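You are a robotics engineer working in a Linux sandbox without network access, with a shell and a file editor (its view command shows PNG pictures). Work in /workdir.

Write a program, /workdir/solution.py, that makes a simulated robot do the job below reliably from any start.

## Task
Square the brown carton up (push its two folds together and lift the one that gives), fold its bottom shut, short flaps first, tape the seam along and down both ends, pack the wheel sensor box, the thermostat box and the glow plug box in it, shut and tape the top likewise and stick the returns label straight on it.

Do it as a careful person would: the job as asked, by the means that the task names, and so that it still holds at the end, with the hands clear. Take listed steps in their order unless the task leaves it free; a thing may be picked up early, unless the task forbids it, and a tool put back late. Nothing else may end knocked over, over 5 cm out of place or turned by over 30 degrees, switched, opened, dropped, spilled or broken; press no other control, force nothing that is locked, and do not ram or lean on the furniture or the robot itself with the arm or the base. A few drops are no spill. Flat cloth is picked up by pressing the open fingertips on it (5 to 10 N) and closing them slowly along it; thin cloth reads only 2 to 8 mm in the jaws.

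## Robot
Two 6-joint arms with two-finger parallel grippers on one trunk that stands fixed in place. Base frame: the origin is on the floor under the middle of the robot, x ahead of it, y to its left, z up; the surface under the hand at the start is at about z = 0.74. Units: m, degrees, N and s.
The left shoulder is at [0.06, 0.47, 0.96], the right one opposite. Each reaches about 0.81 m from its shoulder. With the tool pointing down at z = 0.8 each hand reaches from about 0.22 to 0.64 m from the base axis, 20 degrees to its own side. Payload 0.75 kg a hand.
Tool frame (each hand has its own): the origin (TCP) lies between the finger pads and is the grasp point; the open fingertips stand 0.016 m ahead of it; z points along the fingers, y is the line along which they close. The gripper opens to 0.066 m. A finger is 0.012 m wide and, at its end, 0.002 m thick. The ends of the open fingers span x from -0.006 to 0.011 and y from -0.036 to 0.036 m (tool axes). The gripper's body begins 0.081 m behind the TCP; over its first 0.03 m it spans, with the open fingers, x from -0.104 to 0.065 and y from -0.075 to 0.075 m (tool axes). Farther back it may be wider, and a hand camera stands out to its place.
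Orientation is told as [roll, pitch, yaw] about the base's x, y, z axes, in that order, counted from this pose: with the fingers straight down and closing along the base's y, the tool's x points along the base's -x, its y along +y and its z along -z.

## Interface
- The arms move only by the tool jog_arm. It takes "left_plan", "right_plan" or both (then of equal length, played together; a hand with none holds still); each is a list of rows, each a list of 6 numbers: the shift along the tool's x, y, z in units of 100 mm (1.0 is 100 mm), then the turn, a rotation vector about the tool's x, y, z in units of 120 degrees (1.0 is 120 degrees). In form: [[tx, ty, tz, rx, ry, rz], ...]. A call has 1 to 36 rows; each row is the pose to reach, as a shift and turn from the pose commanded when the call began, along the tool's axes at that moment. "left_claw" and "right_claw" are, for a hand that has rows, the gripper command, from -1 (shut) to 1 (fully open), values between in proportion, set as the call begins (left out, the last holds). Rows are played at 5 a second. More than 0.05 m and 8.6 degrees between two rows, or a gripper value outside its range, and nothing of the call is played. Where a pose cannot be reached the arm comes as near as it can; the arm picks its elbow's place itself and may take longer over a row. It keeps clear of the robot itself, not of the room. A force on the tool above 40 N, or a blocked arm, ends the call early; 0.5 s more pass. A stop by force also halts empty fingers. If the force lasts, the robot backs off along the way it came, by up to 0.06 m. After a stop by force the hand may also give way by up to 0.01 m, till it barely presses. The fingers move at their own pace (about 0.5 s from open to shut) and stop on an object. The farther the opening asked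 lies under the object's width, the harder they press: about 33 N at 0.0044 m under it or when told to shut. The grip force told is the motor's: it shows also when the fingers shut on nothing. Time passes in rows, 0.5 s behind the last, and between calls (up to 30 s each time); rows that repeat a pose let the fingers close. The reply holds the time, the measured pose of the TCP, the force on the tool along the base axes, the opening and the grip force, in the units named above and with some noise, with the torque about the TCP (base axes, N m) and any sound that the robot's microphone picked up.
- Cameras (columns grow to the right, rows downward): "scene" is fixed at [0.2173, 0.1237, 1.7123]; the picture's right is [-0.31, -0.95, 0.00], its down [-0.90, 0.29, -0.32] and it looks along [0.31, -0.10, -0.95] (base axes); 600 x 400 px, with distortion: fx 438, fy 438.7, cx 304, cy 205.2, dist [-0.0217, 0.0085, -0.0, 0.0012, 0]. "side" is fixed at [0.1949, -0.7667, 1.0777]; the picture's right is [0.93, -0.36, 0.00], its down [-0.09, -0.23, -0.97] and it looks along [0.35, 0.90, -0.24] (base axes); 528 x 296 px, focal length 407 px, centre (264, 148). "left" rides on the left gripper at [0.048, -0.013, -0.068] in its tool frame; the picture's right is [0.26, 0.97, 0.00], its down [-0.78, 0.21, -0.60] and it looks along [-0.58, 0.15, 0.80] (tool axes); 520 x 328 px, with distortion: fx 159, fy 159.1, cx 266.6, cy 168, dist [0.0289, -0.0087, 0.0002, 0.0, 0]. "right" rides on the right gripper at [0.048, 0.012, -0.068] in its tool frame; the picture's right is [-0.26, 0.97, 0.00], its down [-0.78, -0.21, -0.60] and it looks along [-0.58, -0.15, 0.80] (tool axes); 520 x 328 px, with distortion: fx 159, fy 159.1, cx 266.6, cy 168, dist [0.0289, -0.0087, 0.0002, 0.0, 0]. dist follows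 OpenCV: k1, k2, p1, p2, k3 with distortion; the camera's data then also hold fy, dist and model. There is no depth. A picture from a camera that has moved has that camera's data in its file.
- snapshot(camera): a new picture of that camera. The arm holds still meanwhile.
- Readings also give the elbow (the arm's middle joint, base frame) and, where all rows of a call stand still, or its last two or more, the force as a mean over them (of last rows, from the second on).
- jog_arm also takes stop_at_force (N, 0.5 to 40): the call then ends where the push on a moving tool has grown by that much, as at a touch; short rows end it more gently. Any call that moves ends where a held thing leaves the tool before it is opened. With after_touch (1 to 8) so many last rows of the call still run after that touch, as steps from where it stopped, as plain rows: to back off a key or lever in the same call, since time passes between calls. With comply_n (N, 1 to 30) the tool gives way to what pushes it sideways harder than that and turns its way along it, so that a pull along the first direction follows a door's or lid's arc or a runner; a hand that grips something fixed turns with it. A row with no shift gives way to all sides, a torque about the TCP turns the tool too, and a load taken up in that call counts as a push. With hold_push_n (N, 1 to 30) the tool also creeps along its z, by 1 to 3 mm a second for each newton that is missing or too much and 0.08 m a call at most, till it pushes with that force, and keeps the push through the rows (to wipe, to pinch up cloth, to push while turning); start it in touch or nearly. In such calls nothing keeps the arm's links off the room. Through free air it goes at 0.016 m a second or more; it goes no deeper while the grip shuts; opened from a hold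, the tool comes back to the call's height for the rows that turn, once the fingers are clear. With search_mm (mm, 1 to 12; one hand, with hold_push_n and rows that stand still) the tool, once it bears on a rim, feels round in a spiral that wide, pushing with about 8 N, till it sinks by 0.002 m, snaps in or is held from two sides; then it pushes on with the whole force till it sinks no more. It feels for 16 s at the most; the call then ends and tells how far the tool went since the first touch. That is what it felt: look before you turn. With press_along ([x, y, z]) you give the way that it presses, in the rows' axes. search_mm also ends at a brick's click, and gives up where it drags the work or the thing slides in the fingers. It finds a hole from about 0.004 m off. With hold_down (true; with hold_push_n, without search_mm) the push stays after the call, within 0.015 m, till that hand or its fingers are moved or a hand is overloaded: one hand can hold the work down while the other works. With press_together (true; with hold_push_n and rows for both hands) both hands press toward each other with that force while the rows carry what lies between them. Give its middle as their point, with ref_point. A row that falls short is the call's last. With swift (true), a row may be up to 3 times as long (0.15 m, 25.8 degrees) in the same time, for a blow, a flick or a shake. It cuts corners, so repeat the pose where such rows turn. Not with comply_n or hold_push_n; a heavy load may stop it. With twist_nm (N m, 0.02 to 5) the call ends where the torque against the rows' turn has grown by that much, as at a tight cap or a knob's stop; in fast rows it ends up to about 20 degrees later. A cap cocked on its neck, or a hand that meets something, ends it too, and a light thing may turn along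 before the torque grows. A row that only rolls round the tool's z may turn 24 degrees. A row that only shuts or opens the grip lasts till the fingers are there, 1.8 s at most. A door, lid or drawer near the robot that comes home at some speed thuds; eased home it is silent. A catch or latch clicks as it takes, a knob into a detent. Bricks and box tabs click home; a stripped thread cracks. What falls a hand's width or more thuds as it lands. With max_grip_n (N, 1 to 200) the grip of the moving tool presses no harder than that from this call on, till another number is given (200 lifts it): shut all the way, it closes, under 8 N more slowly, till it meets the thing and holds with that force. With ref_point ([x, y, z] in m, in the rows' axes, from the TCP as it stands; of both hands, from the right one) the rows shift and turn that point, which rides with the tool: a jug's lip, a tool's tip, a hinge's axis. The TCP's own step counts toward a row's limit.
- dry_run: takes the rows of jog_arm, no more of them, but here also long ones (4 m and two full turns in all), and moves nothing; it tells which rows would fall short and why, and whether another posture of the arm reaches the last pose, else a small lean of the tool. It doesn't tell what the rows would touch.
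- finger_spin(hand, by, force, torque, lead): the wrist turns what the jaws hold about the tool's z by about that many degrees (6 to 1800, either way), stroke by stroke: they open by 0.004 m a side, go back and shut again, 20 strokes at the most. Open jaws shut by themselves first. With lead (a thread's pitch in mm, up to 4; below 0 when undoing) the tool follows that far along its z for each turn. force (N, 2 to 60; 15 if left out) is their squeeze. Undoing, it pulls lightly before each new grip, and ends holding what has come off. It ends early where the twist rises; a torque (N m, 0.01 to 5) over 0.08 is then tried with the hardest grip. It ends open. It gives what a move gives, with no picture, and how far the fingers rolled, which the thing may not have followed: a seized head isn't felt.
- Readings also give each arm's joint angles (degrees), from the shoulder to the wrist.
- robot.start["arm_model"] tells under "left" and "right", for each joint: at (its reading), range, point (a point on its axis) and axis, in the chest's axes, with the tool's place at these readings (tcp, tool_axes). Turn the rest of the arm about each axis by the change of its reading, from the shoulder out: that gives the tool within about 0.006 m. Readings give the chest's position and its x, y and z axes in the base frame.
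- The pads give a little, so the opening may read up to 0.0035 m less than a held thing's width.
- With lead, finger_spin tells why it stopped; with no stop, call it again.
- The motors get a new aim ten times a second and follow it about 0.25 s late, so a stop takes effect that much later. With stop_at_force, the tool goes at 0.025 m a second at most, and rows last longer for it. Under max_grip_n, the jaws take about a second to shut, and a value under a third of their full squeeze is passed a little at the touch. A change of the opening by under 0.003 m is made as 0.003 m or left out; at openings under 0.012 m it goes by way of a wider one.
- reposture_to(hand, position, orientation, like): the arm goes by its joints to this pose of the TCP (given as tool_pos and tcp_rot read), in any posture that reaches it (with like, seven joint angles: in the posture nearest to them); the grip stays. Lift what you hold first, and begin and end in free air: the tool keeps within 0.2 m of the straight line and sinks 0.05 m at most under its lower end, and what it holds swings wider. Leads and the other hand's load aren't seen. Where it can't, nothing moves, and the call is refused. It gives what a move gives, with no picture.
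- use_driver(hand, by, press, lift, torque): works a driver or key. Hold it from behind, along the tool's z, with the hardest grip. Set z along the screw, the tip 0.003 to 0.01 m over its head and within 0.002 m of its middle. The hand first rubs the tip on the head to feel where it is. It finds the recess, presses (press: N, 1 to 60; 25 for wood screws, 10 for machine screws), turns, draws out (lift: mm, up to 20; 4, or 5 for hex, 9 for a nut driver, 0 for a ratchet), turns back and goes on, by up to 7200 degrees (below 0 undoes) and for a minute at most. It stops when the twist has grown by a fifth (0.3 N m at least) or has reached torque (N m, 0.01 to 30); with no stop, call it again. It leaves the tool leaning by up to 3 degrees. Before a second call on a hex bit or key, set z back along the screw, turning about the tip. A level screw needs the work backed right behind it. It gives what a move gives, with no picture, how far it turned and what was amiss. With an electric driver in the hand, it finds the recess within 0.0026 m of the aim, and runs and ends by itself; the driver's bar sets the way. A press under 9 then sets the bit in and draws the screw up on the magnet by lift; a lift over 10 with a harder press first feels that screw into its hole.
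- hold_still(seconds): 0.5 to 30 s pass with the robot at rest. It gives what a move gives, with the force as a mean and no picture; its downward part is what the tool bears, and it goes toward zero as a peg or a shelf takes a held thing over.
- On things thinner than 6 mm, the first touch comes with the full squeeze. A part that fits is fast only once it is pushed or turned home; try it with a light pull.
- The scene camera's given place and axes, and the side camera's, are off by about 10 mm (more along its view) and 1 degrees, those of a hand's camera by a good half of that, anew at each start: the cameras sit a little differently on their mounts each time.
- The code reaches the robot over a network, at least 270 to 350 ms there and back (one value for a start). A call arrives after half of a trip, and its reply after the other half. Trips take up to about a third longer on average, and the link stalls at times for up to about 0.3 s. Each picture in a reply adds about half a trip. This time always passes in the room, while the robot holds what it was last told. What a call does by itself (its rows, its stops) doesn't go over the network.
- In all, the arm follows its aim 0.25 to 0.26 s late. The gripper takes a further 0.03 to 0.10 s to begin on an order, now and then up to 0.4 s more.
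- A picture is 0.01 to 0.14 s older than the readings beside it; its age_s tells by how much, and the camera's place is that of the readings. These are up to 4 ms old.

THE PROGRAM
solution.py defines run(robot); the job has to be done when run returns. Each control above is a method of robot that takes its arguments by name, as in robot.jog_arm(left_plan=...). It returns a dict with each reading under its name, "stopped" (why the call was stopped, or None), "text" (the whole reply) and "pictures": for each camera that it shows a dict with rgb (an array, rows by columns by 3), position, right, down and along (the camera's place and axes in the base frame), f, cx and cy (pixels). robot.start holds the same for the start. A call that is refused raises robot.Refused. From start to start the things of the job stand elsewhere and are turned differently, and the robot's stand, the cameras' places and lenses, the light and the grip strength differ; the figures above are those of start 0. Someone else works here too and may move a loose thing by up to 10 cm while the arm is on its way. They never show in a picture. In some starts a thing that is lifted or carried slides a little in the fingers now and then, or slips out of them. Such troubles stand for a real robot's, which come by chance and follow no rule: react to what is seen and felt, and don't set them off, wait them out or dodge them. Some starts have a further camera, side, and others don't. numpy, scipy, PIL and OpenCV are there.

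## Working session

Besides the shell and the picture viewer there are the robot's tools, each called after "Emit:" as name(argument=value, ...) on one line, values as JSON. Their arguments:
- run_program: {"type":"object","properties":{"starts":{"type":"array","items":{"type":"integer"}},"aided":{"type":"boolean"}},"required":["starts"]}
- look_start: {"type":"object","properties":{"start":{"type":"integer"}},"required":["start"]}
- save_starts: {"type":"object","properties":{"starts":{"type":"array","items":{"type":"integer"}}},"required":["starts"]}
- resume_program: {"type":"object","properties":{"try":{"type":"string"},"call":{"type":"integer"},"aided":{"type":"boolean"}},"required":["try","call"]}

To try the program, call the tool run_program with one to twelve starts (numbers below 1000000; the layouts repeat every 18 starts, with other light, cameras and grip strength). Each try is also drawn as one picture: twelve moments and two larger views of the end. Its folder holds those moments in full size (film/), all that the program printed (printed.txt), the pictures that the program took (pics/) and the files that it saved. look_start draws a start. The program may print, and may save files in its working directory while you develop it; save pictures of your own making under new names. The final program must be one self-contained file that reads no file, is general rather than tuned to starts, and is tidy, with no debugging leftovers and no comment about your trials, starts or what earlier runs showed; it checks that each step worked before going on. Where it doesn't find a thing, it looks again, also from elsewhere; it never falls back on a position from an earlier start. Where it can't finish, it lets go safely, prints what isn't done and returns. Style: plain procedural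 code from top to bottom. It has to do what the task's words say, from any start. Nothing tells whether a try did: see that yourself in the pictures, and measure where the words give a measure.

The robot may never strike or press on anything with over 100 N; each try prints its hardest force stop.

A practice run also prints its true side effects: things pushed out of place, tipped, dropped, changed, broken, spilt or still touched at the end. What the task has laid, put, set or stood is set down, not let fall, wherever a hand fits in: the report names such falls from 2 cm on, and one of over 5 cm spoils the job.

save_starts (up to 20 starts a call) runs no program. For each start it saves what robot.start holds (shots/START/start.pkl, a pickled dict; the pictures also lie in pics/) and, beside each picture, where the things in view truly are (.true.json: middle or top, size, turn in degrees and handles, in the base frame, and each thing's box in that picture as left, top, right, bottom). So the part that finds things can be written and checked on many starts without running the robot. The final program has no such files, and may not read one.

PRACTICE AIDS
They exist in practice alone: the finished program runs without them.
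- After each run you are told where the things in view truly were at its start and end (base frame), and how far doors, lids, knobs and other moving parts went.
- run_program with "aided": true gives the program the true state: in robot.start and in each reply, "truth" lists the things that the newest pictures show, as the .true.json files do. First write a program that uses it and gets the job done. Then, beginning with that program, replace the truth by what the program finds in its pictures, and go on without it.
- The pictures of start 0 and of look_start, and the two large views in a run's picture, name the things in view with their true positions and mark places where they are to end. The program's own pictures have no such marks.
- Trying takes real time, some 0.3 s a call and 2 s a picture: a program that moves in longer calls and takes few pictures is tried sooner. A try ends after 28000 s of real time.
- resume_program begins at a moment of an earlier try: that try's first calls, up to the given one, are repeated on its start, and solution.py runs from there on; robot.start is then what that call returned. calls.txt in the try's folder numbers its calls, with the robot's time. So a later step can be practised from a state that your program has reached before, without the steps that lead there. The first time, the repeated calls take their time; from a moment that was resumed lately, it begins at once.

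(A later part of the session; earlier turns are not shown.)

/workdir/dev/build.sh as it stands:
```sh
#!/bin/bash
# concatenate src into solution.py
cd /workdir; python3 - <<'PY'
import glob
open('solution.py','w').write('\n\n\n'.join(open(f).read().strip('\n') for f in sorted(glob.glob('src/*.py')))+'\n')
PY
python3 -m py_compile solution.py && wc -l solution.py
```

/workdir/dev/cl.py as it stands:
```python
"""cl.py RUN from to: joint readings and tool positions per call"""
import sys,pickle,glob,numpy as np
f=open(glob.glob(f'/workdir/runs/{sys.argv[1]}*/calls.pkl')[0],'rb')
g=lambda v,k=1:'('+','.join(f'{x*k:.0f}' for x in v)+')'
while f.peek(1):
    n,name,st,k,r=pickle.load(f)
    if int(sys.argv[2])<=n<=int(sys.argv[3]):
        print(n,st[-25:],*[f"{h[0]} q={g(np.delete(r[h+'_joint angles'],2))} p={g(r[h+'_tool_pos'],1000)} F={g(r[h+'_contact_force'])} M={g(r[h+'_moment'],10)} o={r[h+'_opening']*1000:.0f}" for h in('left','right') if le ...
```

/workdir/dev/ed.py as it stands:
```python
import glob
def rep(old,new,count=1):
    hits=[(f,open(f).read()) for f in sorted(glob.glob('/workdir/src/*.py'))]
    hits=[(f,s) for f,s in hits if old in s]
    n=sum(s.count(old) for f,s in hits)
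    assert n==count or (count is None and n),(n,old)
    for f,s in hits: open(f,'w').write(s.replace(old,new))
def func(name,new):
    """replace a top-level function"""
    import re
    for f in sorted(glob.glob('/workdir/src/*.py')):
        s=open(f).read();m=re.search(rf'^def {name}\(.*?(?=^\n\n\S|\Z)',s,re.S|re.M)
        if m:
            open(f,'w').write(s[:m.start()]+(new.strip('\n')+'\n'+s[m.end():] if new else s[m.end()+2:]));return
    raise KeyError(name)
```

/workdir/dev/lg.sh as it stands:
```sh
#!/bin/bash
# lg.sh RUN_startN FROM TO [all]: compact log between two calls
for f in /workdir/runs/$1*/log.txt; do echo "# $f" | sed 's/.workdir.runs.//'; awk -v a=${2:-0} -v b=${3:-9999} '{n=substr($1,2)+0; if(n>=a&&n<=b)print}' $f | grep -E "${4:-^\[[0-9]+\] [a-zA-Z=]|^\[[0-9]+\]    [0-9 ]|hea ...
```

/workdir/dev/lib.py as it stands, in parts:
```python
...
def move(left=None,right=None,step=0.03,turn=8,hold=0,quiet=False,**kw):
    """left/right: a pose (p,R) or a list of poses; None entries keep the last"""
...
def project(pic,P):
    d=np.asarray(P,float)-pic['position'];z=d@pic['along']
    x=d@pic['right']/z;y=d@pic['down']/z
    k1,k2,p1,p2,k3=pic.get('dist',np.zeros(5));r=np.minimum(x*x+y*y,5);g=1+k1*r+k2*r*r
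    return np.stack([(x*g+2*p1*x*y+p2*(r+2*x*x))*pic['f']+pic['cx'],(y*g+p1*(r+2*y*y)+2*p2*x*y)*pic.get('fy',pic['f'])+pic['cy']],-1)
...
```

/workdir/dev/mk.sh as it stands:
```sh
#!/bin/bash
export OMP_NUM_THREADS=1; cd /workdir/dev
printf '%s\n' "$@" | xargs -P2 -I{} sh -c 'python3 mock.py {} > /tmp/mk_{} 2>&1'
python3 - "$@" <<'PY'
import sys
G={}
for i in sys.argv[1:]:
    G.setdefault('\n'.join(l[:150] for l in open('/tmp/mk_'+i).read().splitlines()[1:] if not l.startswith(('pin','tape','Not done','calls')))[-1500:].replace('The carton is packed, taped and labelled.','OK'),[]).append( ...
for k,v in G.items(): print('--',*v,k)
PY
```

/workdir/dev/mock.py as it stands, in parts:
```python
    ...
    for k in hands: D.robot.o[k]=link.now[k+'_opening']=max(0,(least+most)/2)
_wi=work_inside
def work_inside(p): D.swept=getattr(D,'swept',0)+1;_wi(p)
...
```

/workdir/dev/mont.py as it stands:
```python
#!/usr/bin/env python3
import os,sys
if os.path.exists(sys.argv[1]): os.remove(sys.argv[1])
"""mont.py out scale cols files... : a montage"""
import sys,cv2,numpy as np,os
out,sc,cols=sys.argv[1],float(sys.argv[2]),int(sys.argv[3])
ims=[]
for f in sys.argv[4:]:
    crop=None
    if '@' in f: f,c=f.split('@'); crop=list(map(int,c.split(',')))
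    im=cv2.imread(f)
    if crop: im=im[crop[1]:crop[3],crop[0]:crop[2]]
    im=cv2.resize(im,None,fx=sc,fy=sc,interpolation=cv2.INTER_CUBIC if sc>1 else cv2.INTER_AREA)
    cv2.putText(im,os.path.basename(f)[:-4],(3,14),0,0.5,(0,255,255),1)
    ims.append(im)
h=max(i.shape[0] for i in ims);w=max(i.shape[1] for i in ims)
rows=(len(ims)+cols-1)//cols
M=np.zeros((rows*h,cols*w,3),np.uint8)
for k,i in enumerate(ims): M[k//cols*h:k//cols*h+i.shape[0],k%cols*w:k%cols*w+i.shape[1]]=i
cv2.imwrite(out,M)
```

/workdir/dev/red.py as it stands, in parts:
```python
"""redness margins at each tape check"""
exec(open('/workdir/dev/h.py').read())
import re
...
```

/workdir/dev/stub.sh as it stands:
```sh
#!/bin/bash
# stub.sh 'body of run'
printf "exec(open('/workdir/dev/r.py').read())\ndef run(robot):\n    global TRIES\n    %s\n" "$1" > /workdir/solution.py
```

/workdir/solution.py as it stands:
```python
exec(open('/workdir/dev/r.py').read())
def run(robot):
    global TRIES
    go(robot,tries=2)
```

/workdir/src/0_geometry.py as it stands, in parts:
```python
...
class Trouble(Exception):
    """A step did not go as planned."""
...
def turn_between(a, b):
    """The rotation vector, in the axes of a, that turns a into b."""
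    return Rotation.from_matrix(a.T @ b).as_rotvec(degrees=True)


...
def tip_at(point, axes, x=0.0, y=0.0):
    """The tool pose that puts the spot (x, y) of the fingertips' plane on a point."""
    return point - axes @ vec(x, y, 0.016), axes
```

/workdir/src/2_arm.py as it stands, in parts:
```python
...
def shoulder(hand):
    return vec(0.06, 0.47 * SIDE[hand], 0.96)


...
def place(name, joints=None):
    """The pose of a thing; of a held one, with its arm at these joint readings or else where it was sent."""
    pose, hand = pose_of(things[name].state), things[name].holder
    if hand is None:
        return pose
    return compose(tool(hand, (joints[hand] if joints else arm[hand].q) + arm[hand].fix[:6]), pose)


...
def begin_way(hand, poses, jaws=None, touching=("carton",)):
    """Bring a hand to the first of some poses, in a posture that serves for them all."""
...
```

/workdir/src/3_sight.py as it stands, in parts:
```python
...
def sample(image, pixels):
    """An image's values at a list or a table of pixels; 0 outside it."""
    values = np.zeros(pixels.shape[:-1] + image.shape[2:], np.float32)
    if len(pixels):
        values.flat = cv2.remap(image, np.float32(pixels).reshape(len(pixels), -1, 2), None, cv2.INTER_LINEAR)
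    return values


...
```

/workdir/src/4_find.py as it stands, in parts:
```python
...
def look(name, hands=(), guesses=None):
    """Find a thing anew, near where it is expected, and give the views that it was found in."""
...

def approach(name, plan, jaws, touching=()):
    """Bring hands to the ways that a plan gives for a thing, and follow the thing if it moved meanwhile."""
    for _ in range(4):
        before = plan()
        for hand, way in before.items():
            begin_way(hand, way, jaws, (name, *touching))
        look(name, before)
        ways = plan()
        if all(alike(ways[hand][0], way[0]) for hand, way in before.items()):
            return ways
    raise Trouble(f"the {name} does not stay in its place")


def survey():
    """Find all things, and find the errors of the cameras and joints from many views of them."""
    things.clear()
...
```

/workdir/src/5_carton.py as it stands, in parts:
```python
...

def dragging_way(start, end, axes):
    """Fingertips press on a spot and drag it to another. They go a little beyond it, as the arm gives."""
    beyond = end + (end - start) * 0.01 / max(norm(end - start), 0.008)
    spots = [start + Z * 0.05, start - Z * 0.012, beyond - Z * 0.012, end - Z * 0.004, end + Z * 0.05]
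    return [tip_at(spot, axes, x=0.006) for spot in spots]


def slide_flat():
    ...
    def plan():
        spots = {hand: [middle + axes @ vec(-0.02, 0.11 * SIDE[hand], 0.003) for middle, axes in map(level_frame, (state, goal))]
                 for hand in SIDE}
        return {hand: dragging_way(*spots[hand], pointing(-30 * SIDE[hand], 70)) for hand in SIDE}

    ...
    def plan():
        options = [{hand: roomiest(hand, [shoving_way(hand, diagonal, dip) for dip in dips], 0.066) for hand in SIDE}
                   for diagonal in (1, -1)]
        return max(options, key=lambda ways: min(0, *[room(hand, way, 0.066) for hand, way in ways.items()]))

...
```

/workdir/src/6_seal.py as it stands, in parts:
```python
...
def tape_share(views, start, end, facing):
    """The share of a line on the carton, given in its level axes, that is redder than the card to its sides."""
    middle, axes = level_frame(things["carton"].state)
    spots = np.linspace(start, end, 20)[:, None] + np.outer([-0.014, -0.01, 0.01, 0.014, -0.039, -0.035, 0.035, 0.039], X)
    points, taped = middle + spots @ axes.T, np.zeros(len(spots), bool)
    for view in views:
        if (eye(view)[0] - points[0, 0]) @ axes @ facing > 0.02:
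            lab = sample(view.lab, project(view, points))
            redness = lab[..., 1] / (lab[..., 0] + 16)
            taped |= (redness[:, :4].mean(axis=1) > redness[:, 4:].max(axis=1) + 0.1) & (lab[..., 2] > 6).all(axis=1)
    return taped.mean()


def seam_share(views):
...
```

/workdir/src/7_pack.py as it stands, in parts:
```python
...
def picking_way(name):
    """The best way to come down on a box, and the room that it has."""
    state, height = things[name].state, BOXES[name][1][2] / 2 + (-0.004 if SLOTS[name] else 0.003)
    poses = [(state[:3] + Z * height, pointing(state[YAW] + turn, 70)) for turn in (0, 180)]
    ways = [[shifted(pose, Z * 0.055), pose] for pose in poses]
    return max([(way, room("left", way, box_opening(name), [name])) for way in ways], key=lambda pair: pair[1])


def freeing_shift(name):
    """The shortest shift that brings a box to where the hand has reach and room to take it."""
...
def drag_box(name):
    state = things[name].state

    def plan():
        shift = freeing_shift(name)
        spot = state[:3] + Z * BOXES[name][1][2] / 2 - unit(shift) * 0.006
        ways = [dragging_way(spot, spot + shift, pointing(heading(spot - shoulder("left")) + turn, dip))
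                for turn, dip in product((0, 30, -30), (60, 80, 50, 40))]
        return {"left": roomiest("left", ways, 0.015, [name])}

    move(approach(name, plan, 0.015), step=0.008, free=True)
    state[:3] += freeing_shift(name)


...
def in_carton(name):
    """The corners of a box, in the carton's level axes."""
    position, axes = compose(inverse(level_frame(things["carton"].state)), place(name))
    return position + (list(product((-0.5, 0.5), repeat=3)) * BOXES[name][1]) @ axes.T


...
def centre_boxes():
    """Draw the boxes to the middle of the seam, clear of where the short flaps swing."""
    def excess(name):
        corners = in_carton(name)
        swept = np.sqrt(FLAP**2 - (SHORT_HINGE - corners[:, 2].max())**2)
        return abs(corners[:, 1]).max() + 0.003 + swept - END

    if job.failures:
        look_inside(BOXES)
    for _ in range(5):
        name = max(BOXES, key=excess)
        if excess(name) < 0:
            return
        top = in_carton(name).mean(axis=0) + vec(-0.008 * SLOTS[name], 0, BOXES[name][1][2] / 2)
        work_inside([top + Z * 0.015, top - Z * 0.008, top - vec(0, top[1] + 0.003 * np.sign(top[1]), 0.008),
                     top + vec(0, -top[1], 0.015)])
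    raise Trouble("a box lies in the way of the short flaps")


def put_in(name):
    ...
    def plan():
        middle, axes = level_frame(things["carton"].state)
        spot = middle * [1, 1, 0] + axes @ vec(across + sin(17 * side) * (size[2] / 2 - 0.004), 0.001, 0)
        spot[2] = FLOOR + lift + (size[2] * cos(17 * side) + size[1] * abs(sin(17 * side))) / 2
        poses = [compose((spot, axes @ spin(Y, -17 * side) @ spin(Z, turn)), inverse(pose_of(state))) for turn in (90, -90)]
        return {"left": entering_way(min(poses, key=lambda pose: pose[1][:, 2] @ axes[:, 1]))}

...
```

```bash
cd /workdir && cat > /tmp/e.py <<'EOF'
import sys; sys.path.insert(0,'/workdir/dev')
from ed import *
rep('''        if (eye(view)[0] - points[0, 0]) @ axes @ facing > 0.02:
            lab = sample(view.lab, project(view, points))
            redness = lab[..., 1] / (lab[..., 0] + 16)
            taped |= (redness[:, :4].mean(axis=1) > redness[:, 4:].max(axis=1) + 0.1) & (lab[..., 2] > 6).all(axis=1)
''','''        lab = sample(view.lab, project(view, points))
        redness, uncovered = lab[..., 1] / (lab[..., 0] + 16), lab[..., 2] > 6
        card = redness[:, 4:][uncovered[:, 4:]]
        if card.size > 10 and (eye(view)[0] - points[0, 0]) @ axes @ facing > 0.02:
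            taped |= (redness * uncovered)[:, :4].mean(axis=1) > np.median(card) + 0.15
''')
EOF
python3 /tmp/e.py
L(){ sh dev/lg.sh "$@" | grep -v "carton s" | sed 's/>travel:341>swing:168//; s/work_inside/wi/' | cut -c1-150; }
echo; L 089_start44 255 381 "inside|Trouble|raised|heard|stopped|== cp"; L 089_start29 380 475 "inside|Trouble|raised|heard|stopped|== cp"; grep -h "inside (" runs/089_start3[29]/log.txt | cut -c1-150
```

```text
# 089_start44/log.txt
[260] == cp 6 t=648
[278] . pack:185>look_inside:89>set_jaws:348 lF=(8,-9,0) o=65.8
[279] . pack:185>look_inside:89 lF=(8,-10,1) o=65.8
[281] inside (-35,-3)/(-34,-5,-0) 
[281] == cp 7 t=702
[297] . pack:185>look_inside:89 lF=(8,-12,2) o=65.0
[299] inside (-35,-2)/(-34,-5,-0) (41,4)/(42,0,-1) (-8,13)
[299] == cp 8 t=748
[302] . pack:181>spread_boxes:116>look_inside:89 lF=(-8,11,-4) o=65.0
[304] inside (-35,-2)/(-34,-5,-0) (41,3)/(42,0,-1) (-8,13)
[305] . pack:181>spread_boxes:124>wi:107>set_jaws:348 lF=(-5,8,-1) o=0.0
[306] . pack:181>spread_boxes:124>wi:107 lF=(-0,0,-5) o=0.0
[307] . pack:181>spread_boxes:124>wi:108 lF=(2,-4,4) o=0.0
[308] . pack:181>spread_boxes:124>wi:109 lF=(-4,6,2) o=0.0
[309] . pack:181>spread_boxes:124>wi:109 lF=(9,-13,-4) o=0.0
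[310] . pack:181>spread_boxes:124>wi:110 lF=(9,-12,1) o=0.0
[311] . pack:181>spread_boxes:124>wi:111>look_inside:89>set_jaws:348 lF=(0,-0,-3) o=65.8
[312] . pack:181>spread_boxes:124>wi:111>look_inside:89 lF=(1,-3,2) o=65.8
[314] inside (-59,-10)/(-59,-13,-0) (53,1)/(54,-3,-1) (-33,23)
[329] . pack:185>look_inside:89>set_jaws:348 lF=(4,-6,-1) o=66.0
[330] . pack:185>look_inside:89 lF=(10,-14,4) o=66.0
[332] inside (-50,-12)/(-51,-14,-1) (52,-2)/(53,-4,-1) (-2,-3)/(-2,-4,-0) (-22,24)
[332] == cp 9 t=848
[333] . centre_boxes:143>wi:107>set_jaws:348 lF=(8,-10,2) o=0.0
[334] . centre_boxes:143>wi:107 lF=(6,-7,0) o=0.0
[335] . centre_boxes:143>wi:108 lF=(2,-3,2) o=0.0
[336] . centre_boxes:143>wi:109 lF=(-0,2,-4) o=0.0
[337] . centre_boxes:143>wi:110 lF=(8,-11,0) o=0.0
[338] . centre_boxes:143>wi:111>look_inside:89>set_jaws:348 lF=(1,-2,-3) o=65.8
[339] . centre_boxes:143>wi:111>look_inside:89 lF=(-2,4,-0) o=65.8
[341] inside (-50,-11)/(-51,-14,-1) (51,-1)/(53,-4,-1) (-2,-2)/(-1,-4,-0) (-23,24)
[342] . centre_boxes:143>wi:107>set_jaws:348 lF=(-6,9,-2) o=0.0
[343] . centre_boxes:143>wi:107 lF=(8,-10,2) o=0.0
[344] . centre_boxes:143>wi:108 lF=(3,-2,3) o=0.0
[345] . centre_boxes:143>wi:109 lF=(-0,1,-5) o=0.0
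[346] . centre_boxes:143>wi:110 lF=(9,-11,0) o=0.0
[347] . centre_boxes:143>wi:111>look_inside:89>set_jaws:348 lF=(5,-6,-1) o=65.8
[348] . centre_boxes:143>wi:111>look_inside:89 lF=(-2,4,-3) o=65.8
[350] inside (-49,-11)/(-50,-14,-1) (52,-1)/(53,-4,-1) (-0,-2)/(-1,-4,-0) (-23,24)
[351] . centre_boxes:143>wi:107>set_jaws:348 lF=(-0,2,-3) o=0.0
[352] . centre_boxes:143>wi:107 lF=(-3,2,1) o=0.0
[353] . centre_boxes:143>wi:108 lF=(2,-3,3) o=0.0
[354] . centre_boxes:143>wi:109 lF=(-1,2,-5) o=0.0
[355] . centre_boxes:143>wi:110 lF=(8,-10,1) o=0.0
[356] . centre_boxes:143>wi:111>look_inside:89>set_jaws:348 lF=(4,-6,-1) o=66.0
[357] . centre_boxes:143>wi:111>look_inside:89 lF=(-1,1,2) o=66.0
[359] inside (-49,-10)/(-50,-14,-1) (52,-1)/(53,-3,-1) (-0,-2)/(-0,-5,-0) (-23,24)
[360] . centre_boxes:143>wi:107>set_jaws:348 lF=(-4,5,-0) o=0.0
[361] . centre_boxes:143>wi:107 lF=(-0,0,1) o=0.0
[362] . centre_boxes:143>wi:108 lF=(2,-2,3) o=0.0
[363] . centre_boxes:143>wi:109 lF=(3,-4,-4) o=0.0
[364] . centre_boxes:143>wi:110 lF=(9,-9,1) o=0.0
[365] . centre_boxes:143>wi:111>look_inside:89>set_jaws:348 lF=(6,-7,-1) o=65.8
[366] . centre_boxes:143>wi:111>look_inside:89 lF=(-4,5,-2) o=65.8
[368] inside (-49,-10)/(-50,-13,-1) (52,-2)/(52,-4,-1) (-0,-2)/(-1,-4,-0) (-22,24)
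[369] . centre_boxes:143>wi:107>set_jaws:348 lF=(-5,8,-3) o=0.0
[370] . centre_boxes:143>wi:107 lF=(6,-8,1) o=0.0
[371] . centre_boxes:143>wi:108 lF=(2,-3,4) o=0.0
[372] . centre_boxes:143>wi:109 lF=(-2,2,-5) o=0.0
[373] . centre_boxes:143>wi:110 lF=(8,-10,1) o=0.0
[374] . centre_boxes:143>wi:111>look_inside:89>set_jaws:348 lF=(4,-5,-1) o=65.5
[375] . centre_boxes:143>wi:111>look_inside:89 lF=(-4,6,-0) o=65.5
[377] inside (-48,-11)/(-49,-13,-1) (52,-2)/(53,-3,-1) (-0,-3)/(0,-4,-0) (-22,24)
[377] raised at centre_boxes:145
[377] == cp t377 t=1002
[381] Trouble while centring thees: a box lies in the way of the short flaps.
# 089_start29/log.txt
[381] inside (-37,1)/(-38,2,-0) 
[381] == cp 7 t=958
[397] . pack:185>look_inside:89 lF=(4,-5,-0) o=64.9
[399] inside (-37,1)/(-38,1,-0) (38,1)/(38,1,-0) (-10,10)
[399] == cp 8 t=1008
[402] . pack:181>spread_boxes:116>look_inside:89 lF=(-7,10,-4) o=64.9
[404] inside (-37,1)/(-38,1,-0) (39,1)/(38,1,-0) (-9,11)
[405] . pack:181>spread_boxes:124>wi:107>set_jaws:348 lF=(-4,6,-1) o=0.0
[406] . pack:181>spread_boxes:124>wi:107 lF=(5,-8,0) o=0.0
[407] . pack:181>spread_boxes:124>wi:108 lF=(0,-2,6) o=0.0
[408] . pack:181>spread_boxes:124>wi:109 lF=(8,-11,-4) o=0.0
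[409] . pack:181>spread_boxes:124>wi:109 lF=(9,-11,-5) o=0.0
[410] . pack:181>spread_boxes:124>wi:110 lF=(10,-12,2) o=0.0
[411] . pack:181>spread_boxes:124>wi:111>look_inside:89>set_jaws:348 lF=(6,-8,-0) o=66.0
[412] . pack:181>spread_boxes:124>wi:111>look_inside:89 lF=(-3,4,0) o=66.0
[414] inside (-59,-5)/(-59,-5,-0) (52,-2)/(54,-2,-0) (-33,21)
[415] . pack:181>spread_boxes:124>wi:107>set_jaws:348 lF=(-3,3,0) o=0.0
[416] . pack:181>spread_boxes:124>wi:107 lF=(5,-7,0) o=0.0
[417] . pack:181>spread_boxes:124>wi:108 lF=(-0,0,3) o=0.0
[418] . pack:181>spread_boxes:124>wi:109 lF=(-5,7,2) o=0.0
[419] . pack:181>spread_boxes:124>wi:109 lF=(9,-13,-5) o=0.0
[420] . pack:181>spread_boxes:124>wi:110 lF=(9,-12,0) o=0.0
[421] . pack:181>spread_boxes:124>wi:111>look_inside:89>set_jaws:348 lF=(9,-11,2) o=66.0
[422] . pack:181>spread_boxes:124>wi:111>look_inside:89 lF=(3,-5,1) o=66.0
[424] inside (-59,-5)/(-59,-5,-0) (56,-2)/(58,-2,-1) (-33,28)
[439] . pack:185>look_inside:89>set_jaws:348 lF=(7,-10,0) o=66.0
[440] . pack:185>look_inside:89 lF=(6,-8,0) o=66.0
[442] inside (-55,-6)/(-55,-6,-0) (52,-2)/(53,-3,-1) (-2,1)/(-2,1,-0) (-27,24)
[442] == cp 9 t=1151
[443] . centre_boxes:143>wi:107>set_jaws:348 lF=(10,-12,2) o=0.0
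[444] . centre_boxes:143>wi:107 lF=(2,-1,4) o=0.0
[445] . centre_boxes:143>wi:108 lF=(1,2,20) o=0.0
[446] . centre_boxes:143>wi:109 lF=(-4,4,2) o=0.0 stopped in row 10 (left hand): the force on the tool passed its limit at 43 N (the readings are from
[446] raised at centre_boxes:143>wi:109
[446] == cp t446 t=1170
[450] Trouble while centring thees: stopped in row 10 (left hand): the force on the tool passed its limit at 43 N (the readings are from after the sto
[451] . centre_boxes:137>look_inside:89>set_jaws:348 lF=(1,0,-1) o=65.7
[452] . centre_boxes:137>look_inside:89>travel:339>withdraw:333 lF=(6,-9,-2) o=65.7
[453] . centre_boxes:137>look_inside:89 lF=(4,-6,-2) o=65.7
[455] inside (-54,-6)/(-55,-5,-0) (53,-2)/(53,-2,-2) (-2,1)/(-2,1,-0) (-27,25)
[456] . centre_boxes:143>wi:107>set_jaws:348 lF=(10,-12,2) o=0.0
[457] . centre_boxes:143>wi:107 lF=(-4,5,-0) o=0.0
[458] . centre_boxes:143>wi:108 lF=(3,-1,4) o=0.0
[459] . centre_boxes:143>wi:109 lF=(-1,1,-6) o=0.0
[460] . centre_boxes:143>wi:110 lF=(8,-11,0) o=0.0
[461] . centre_boxes:143>wi:111>look_inside:89>set_jaws:348 lF=(10,-12,2) o=65.7
[462] . centre_boxes:143>wi:111>look_inside:89 lF=(8,-9,1) o=65.7
[464] inside (-54,-3)/(-55,-2,-0) (52,-2)/(53,-3,-2) (-2,1)/(-1,1,-0) (-27,24)
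[464] == cp 10 t=1215
[409] inside (-35,2)/(-37,2,-0) 
[431] inside (-36,2)/(-39,2,-0) (38,5)/(36,4,-2) (-10,9)
[436] inside (-36,2)/(-39,2,-0) (37,5)/(36,4,-2) (-10,8)
[446] inside (-57,-4)/(-59,-4,-0) (55,6)/(55,6,-1) (-31,24)
[456] inside (-58,-5)/(-59,-4,-0) (56,5)/(57,5,-2) (-31,28)
[478] inside (-53,-5)/(-54,-5,-0) (51,4)/(52,5,-2) (-1,-3)/(-1,-2,-0) (-27,24)
[487] inside (-53,-5)/(-54,-4,-0) (52,4)/(52,5,-2) (-1,-3)/(-1,-2,-0) (-27,24)
[282] inside (-36,3)/(-38,3,-0) 
[316] inside (-36,3)/(-38,3,-0) (41,5)/(40,5,-1) (-9,12)
[321] inside (-36,4)/(-38,3,-0) (41,5)/(40,5,-1) (-9,12)
[331] inside (-57,-3)/(-59,-3,-0) (56,6)/(55,6,-1) (-31,27)
[350] inside (-52,-3)/(-56,-4,-0) (55,7)/(53,7,-2) (-1,0)/(-2,0,-0) (-26,27)
```

```bash
cd /workdir && python3 dev/cl.py 089_start29 444 446; python3 dev/cl.py 089_start29 457 459; ls runs/089_start29/s44[0-9]*png runs/089_start39/s29[0-6]*png; sh dev/lg.sh 089_start39 283 300 . | sed 's/>travel:341>swing:168//' | cut -c1-190;  python3 dev/cl.py 089_start39 286 292; python3 dev/mont.py v/a.png 1 3 runs/089_start29/s44[7-9]*png runs/089_start39/s29[3-5]*png
```

```text
444 :107>travel:341>swing:168 l q=(49,34,58,26,67,-3) p=(384,-28,994) F=(2,-1,4) M=(2,1,-1) o=0
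445 boxes:143>work_inside:108 l q=(50,53,51,31,54,-10) p=(417,-78,855) F=(1,2,20) M=(-0,9,-5) o=0
446 boxes:143>work_inside:109 l q=(49,53,52,31,51,-8) p=(422,-77,852) F=(-4,4,2) M=(-2,1,1) o=0
457 :107>travel:341>swing:168 l q=(49,34,58,26,67,-4) p=(385,-27,997) F=(-4,5,-0) M=(1,0,-0) o=0
458 boxes:143>work_inside:108 l q=(50,56,52,30,53,-10) p=(417,-70,825) F=(3,-1,4) M=(0,3,-1) o=0
459 boxes:143>work_inside:109 l q=(49,56,53,29,54,-10) p=(414,-60,815) F=(-1,1,-6) M=(-2,-1,1) o=0
runs/089_start29/s441_scene.png
runs/089_start29/s442_left.png
runs/089_start29/s447_scene.png
runs/089_start29/s448_left.png
runs/089_start29/s449_right.png
runs/089_start39/s290_scene.png
runs/089_start39/s291_left.png
runs/089_start39/s293_scene.png
runs/089_start39/s294_left.png
runs/089_start39/s295_right.png
runs/089_start39/s296_side.png
# 089_start39/log.txt
[283] carton s 0.85 (435,-49,792) 0 360 36 89 0/1/1/1 | true (436,-53,792) 0 360 35 88 0/0/1/1
[284] thermostat s 0.67 (267,368,760) 152 | true-est (14,-18,0) yaw 8 tilt 0
[285] . pack:182>take_box:54>drag_box:46>approach:118>set_jaws:348 lF=(7,-11,1) o=15.4
[286] . pack:182>take_box:54>drag_box:46>approach:118 lF=(5,-2,-2) o=15.4
[288] thermostat ls 0.87 (274,352,760) 71 | true-est (7,-2,0) yaw -1 tilt 0
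[289] . pack:182>take_box:54>drag_box:46>approach:118 lF=(-4,4,1) o=15.4
[291] thermostat sl 0.82 (275,352,760) 71 | true-est (6,-2,0) yaw -1 tilt 0
[292] . pack:182>take_box:54>drag_box:46 lF=(-2,1,8) o=15.0 stopped in row 11 (left hand): the force on the tool passed its limit at 45 N (the readings are from after the stop); the commande
[292] raised at pack:182>take_box:54>drag_box:46
[292] == cp t292 t=732
[296] state (435,-49,792) 0 360 36 89 0/1/1/1 | true (436,-53,792) 0 360 35 88 0/0/1/1
[296] Trouble while packing the thermostat: stopped in row 11 (left hand): the force on the tool passed its limit at 45 N (the readings are from after the stop); the commanded pose is now th
[297] . back_off:48>withdraw:333 lF=(-1,-0,-6) o=15.4
[298] carton s 0.82 (435,-47,792) 0 360 36 88 1/1/0/1 | true (436,-53,792) 0 360 35 88 0/0/1/1
[299] thermostat s 0.70 (280,350,760) 71 | true-est (5,-3,0) yaw -1 tilt 0
[300] . pack:182>take_box:56>set_jaws:348 lF=(-0,-0,-6) o=65.9
286 :118>travel:341>swing:168 l q=(22,-11,149,8,32,-43) p=(275,366,849) F=(5,-2,-2) M=(1,1,-1) o=15
289 :118>travel:341>swing:168 l q=(32,-8,146,-3,30,1) p=(281,336,847) F=(-4,4,1) M=(0,0,-0) o=15
292 2>take_box:54>drag_box:46 l q=(32,3,149,-3,14,2) p=(285,333,797) F=(-2,1,8) M=(-0,-0,0) o=15
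```

View /workdir/v/a.png

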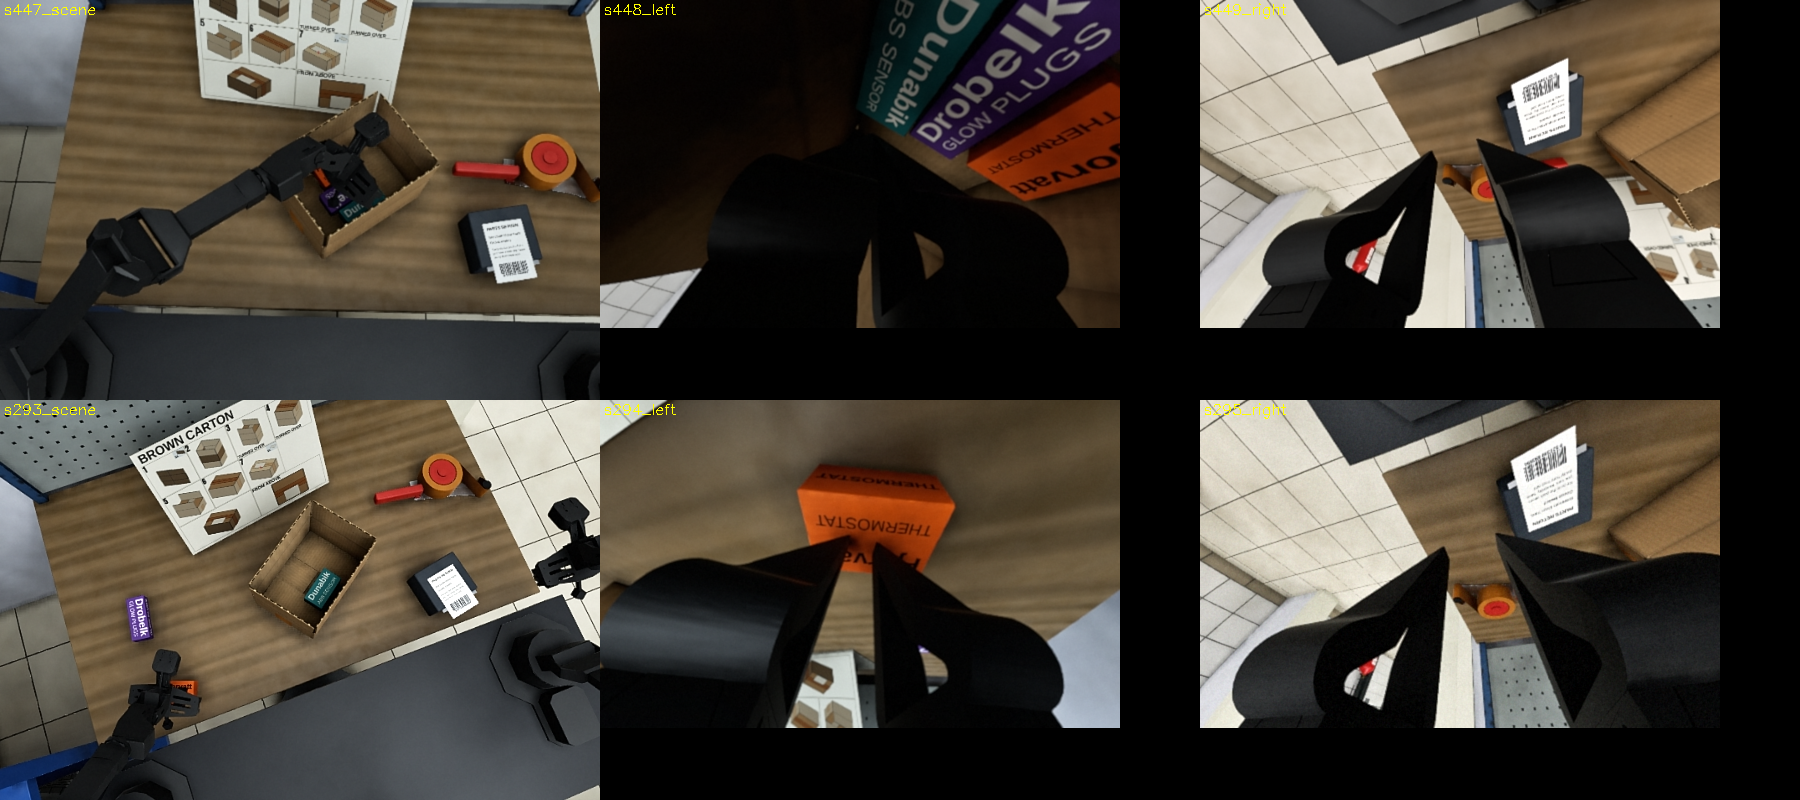

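```bash
cd /workdir && sh dev/lg.sh 089_start32 345 400 . | grep -v "carton s" | sed 's/>travel:341>swing:168//; s/pack:182>//' | cut -c1-130; for r in 24 29 32 39 43 44; do grep "== cp [0-9]" runs/089_start$r/log.txt | sed 's/.*cp //; s/ t=/:/' | tr '\n' ' '; echo; done
```

```text
# 089_start32/log.txt
[345] . turn_over:17>stand_up:181>to_work:213>carry:169>set_jaws:348 lF=(2,-6,0) o=29.8 rF=(0,2,1) o=29.8
[346] . turn_over:17>stand_up:181>to_work:213>carry:170 lF=(-1,2,-4) o=29.8 rF=(0,-0,-5) o=29.8
[349] == cp 6 t=872
[351] . pack:177>rest:376 rF=(6,0,2) o=29.8
[352] wheel sensor s 0.85 (396,377,758) 4 | true-est (4,-3,0) yaw -1 tilt 0
[353] . take_box:54>drag_box:46>approach:118>set_jaws:348 lF=(-0,2,-4) o=14.7
[354] . take_box:54>drag_box:46>approach:118 lF=(8,-3,-4) o=14.7
[355] . take_box:54>drag_box:46>approach:118>travel:341>swing:165
[356] . take_box:54>drag_box:46>approach:118 lF=(7,-2,-6) o=14.7
[358] wheel sensor ls 0.69 (396,377,758) 2 | true-est (4,-3,0) yaw 1 tilt 0
[359] . take_box:54>drag_box:46>approach:118 lF=(2,-0,2) o=14.7
[360] . take_box:54>drag_box:46>approach:118>travel:341>swing:165
[361] . take_box:54>drag_box:46>approach:118 lF=(2,-1,2) o=14.7
[363] wheel sensor ls 0.72 (396,377,758) 2 | true-est (4,-3,0) yaw 1 tilt 0
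[364] . take_box:54>drag_box:46>approach:118 lF=(1,0,-4) o=14.7
[366] wheel sensor ls 0.67 (396,377,758) 2 | true-est (4,-3,0) yaw 1 tilt 0
[367] . take_box:54>drag_box:46>approach:118 lF=(2,0,3) o=14.7
[369] wheel sensor ls 0.71 (396,377,758) 2 | true-est (4,-3,0) yaw 1 tilt 0
[369] raised at take_box:54>drag_box:46>approach:123
[369] == cp t369 t=910
[373] state (436,-53,792) 0 360 36 87 1/1/-2/1 | true (439,-53,792) 0 360 35 88 1/0/0/1
[373] Trouble while packing the wheel sensor: the wheel sensor box does not stay in its place.
[375] wheel sensor s 0.65 (397,377,758) 3 | true-est (3,-3,0) yaw -0 tilt 0
[376] . take_box:54>drag_box:46>approach:118 lF=(1,1,-6) o=14.7
[378] wheel sensor ls 0.71 (397,376,758) 2 | true-est (3,-2,0) yaw 1 tilt 0
[379] . take_box:54>drag_box:46>approach:118 lF=(2,-1,4) o=14.7
[380] . take_box:54>drag_box:46>approach:118>travel:341>swing:165
[381] . take_box:54>drag_box:46>approach:118 lF=(2,-2,1) o=14.7
[383] wheel sensor ls 0.72 (396,377,758) 2 | true-est (4,-3,0) yaw 1 tilt 0
[384] . take_box:54>drag_box:46>approach:118 lF=(0,1,-5) o=14.7
[386] wheel sensor ls 0.69 (396,377,758) 2 | true-est (4,-3,0) yaw 1 tilt 0
[387] . take_box:54>drag_box:46 lF=(-1,-2,-6) o=14.7
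[389] wheel sensor ls 0.73 (399,407,758) 3 | true-est (4,-2,0) yaw 0 tilt 0
[390] . take_box:56>set_jaws:348 lF=(-1,1,-4) o=65.6
[391] . take_box:56 lF=(-6,2,3) o=65.6
[393] wheel sensor ls 0.84 (399,407,758) 3 | true-est (4,-2,0) yaw -0 tilt 0
[394] . take_box:60 lF=(-0,0,3) o=65.6
[395] . take_box:61>grip:354>set_jaws:348 lF=(0,0,3) o=50.9
[396] . take_box:63 lF=(-1,-1,-8) o=50.9
[397] . pack:184>put_in:160>approach:118 lF=(-7,3,1) o=50.9
[398] . pack:184>put_in:160>approach:118>travel:341>swing:165
[399] . pack:184>put_in:160>approach:118 lF=(-9,12,-5) o=50.9
1:125 2:225 3:315 4:364 13:720 
1:122 2:221 3:358 4:405 5:756 6:897 7:958 8:1008 9:1151 10:1215 11:1265 13:1615 
1:122 2:220 3:307 4:351 5:724 6:872 7:994 8:1053 9:1203 10:1234 11:1284 12:1450 13:1564 
1:120 2:219 3:307 4:350 5:512 6:658 7:710 8:780 9:879 10:879 11:929 12:1096 13:1206 
1:119 2:212 3:296 4:341 13:684 
1:119 2:216 3:296 4:342 5:503 6:648 7:702 8:748 9:848 13:1162 
```

```bash
cd /workdir && cat > /tmp/e.py <<'EOF'
import sys; sys.path.insert(0,'/workdir/dev')
from ed import *
func('approach','''
def approach(name, plan, jaws, touching=()):
    """Bring hands to the ways that a plan gives for a thing, and follow the thing if it moved meanwhile."""
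    for _ in range(4):
        before, was = plan(), place(name)
        for hand, way in before.items():
            begin_way(hand, way, jaws, (name, *touching))
        look(name, before)
        ways = plan()
        if all(alike(ways[hand][0], way[0]) for hand, way in before.items()):
            return ways
        if alike(was, place(name), 0.25):
            return before
    raise Trouble(f"the {name} does not stay in its place")
''')
func('alike','''
def alike(a, b, leeway=1.0):
    return norm(a[0] - b[0]) < 0.014 * leeway and norm(turn_between(a[1], b[1])) < 10 * leeway
''')
func('dragging_way','''
def dragging_way(hand, start, end, axes):
    """Fingertips press on a spot and drag it to another. They aim beyond both, as the arm gives, more so at long reach."""
    sink = Z * min(0.003 + 0.04 * norm((start - shoulder(hand))[:2])**2, 0.012)
    beyond = end + (end - start) * 0.01 / max(norm(end - start), 0.008)
    spots = [start + Z * 0.05, start - sink, beyond - sink, end - sink / 3, end + Z * 0.05]
    return [tip_at(spot, axes, x=0.006) for spot in spots]
''')
rep('dragging_way(*spots[hand],','dragging_way(hand, *spots[hand],')
rep('''        ways = [dragging_way(spot, spot + shift,''','''        ways = [dragging_way("left", spot, spot + shift,''')
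rep('''    move(approach(name, plan, 0.015), step=0.008, free=True)
    state[:3] += freeing_shift(name)
''','''    ways = approach(name, plan, 0.015)
    if picking_way(name)[1] < 0.001:
        move(ways, step=0.008, free=True)
        state[:3] += ways["left"][-1][0] - ways["left"][0][0]
''')
rep('''        top = in_carton(name).mean(axis=0) + vec(-0.008 * SLOTS[name], 0, BOXES[name][1][2] / 2)
        work_inside([top + Z * 0.015, top - Z * 0.008, top - vec(0, top[1] + 0.003 * np.sign(top[1]), 0.008),
                     top + vec(0, -top[1], 0.015)])
''','''        # Pressed near its outer end, a box tips up over the edge of the flap that it lies on.
        (x, y, z), (length, _, height) = in_carton(name).mean(axis=0), BOXES[name][1]
        start = vec(x - 0.01 * SLOTS[name], y + 0.3 * length * np.sign(y), z + height / 2 - 0.008)
        end = start - Y * (y + 0.006 * np.sign(y))
        work_inside([Z * 0.012, vec(*start[:2], 0.012), start, end, vec(*end[:2], 0.012), Z * 0.012])
''')
rep('''(size[2] / 2 - 0.004), 0.001, 0)''','''(size[2] / 2 - 0.004), 0.006 if side < 0 else 0.001, 0)''')
EOF
python3 /tmp/e.py; dev/mk.sh 0 14 3 8
```

```text
-- 0 14 8 OK
-- 3 OK
   square_up:110>pin_lower_layer:95 trunk left -0.0
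```

```bash
cd /workdir && dev/build.sh && head -c 600 solution.py; python3 -c "
import pyflakes" 2>&1 | tail -1
```

```text
1833 solution.py
"""Square up, tape, pack, shut and label a returns carton with two arms."""
from collections import namedtuple
from functools import cache, partial
from itertools import groupby, product
from types import SimpleNamespace

import cv2
import numpy as np
from scipy.ndimage import maximum_filter
from scipy.spatial.transform import Rotation

# ---------------------------------------------------------------- geometry
# Lengths are in m and angles in degrees. A pose is a pair (position, rotation matrix).

X, Y, Z = np.eye(3)
SIDE = {"left": 1, "right": -1}
DOWN = np.diag([-1.0, 1.0, -1.0])
BENCH = 0.ModuleNotFoundError: No module named 'pyflakes'
```

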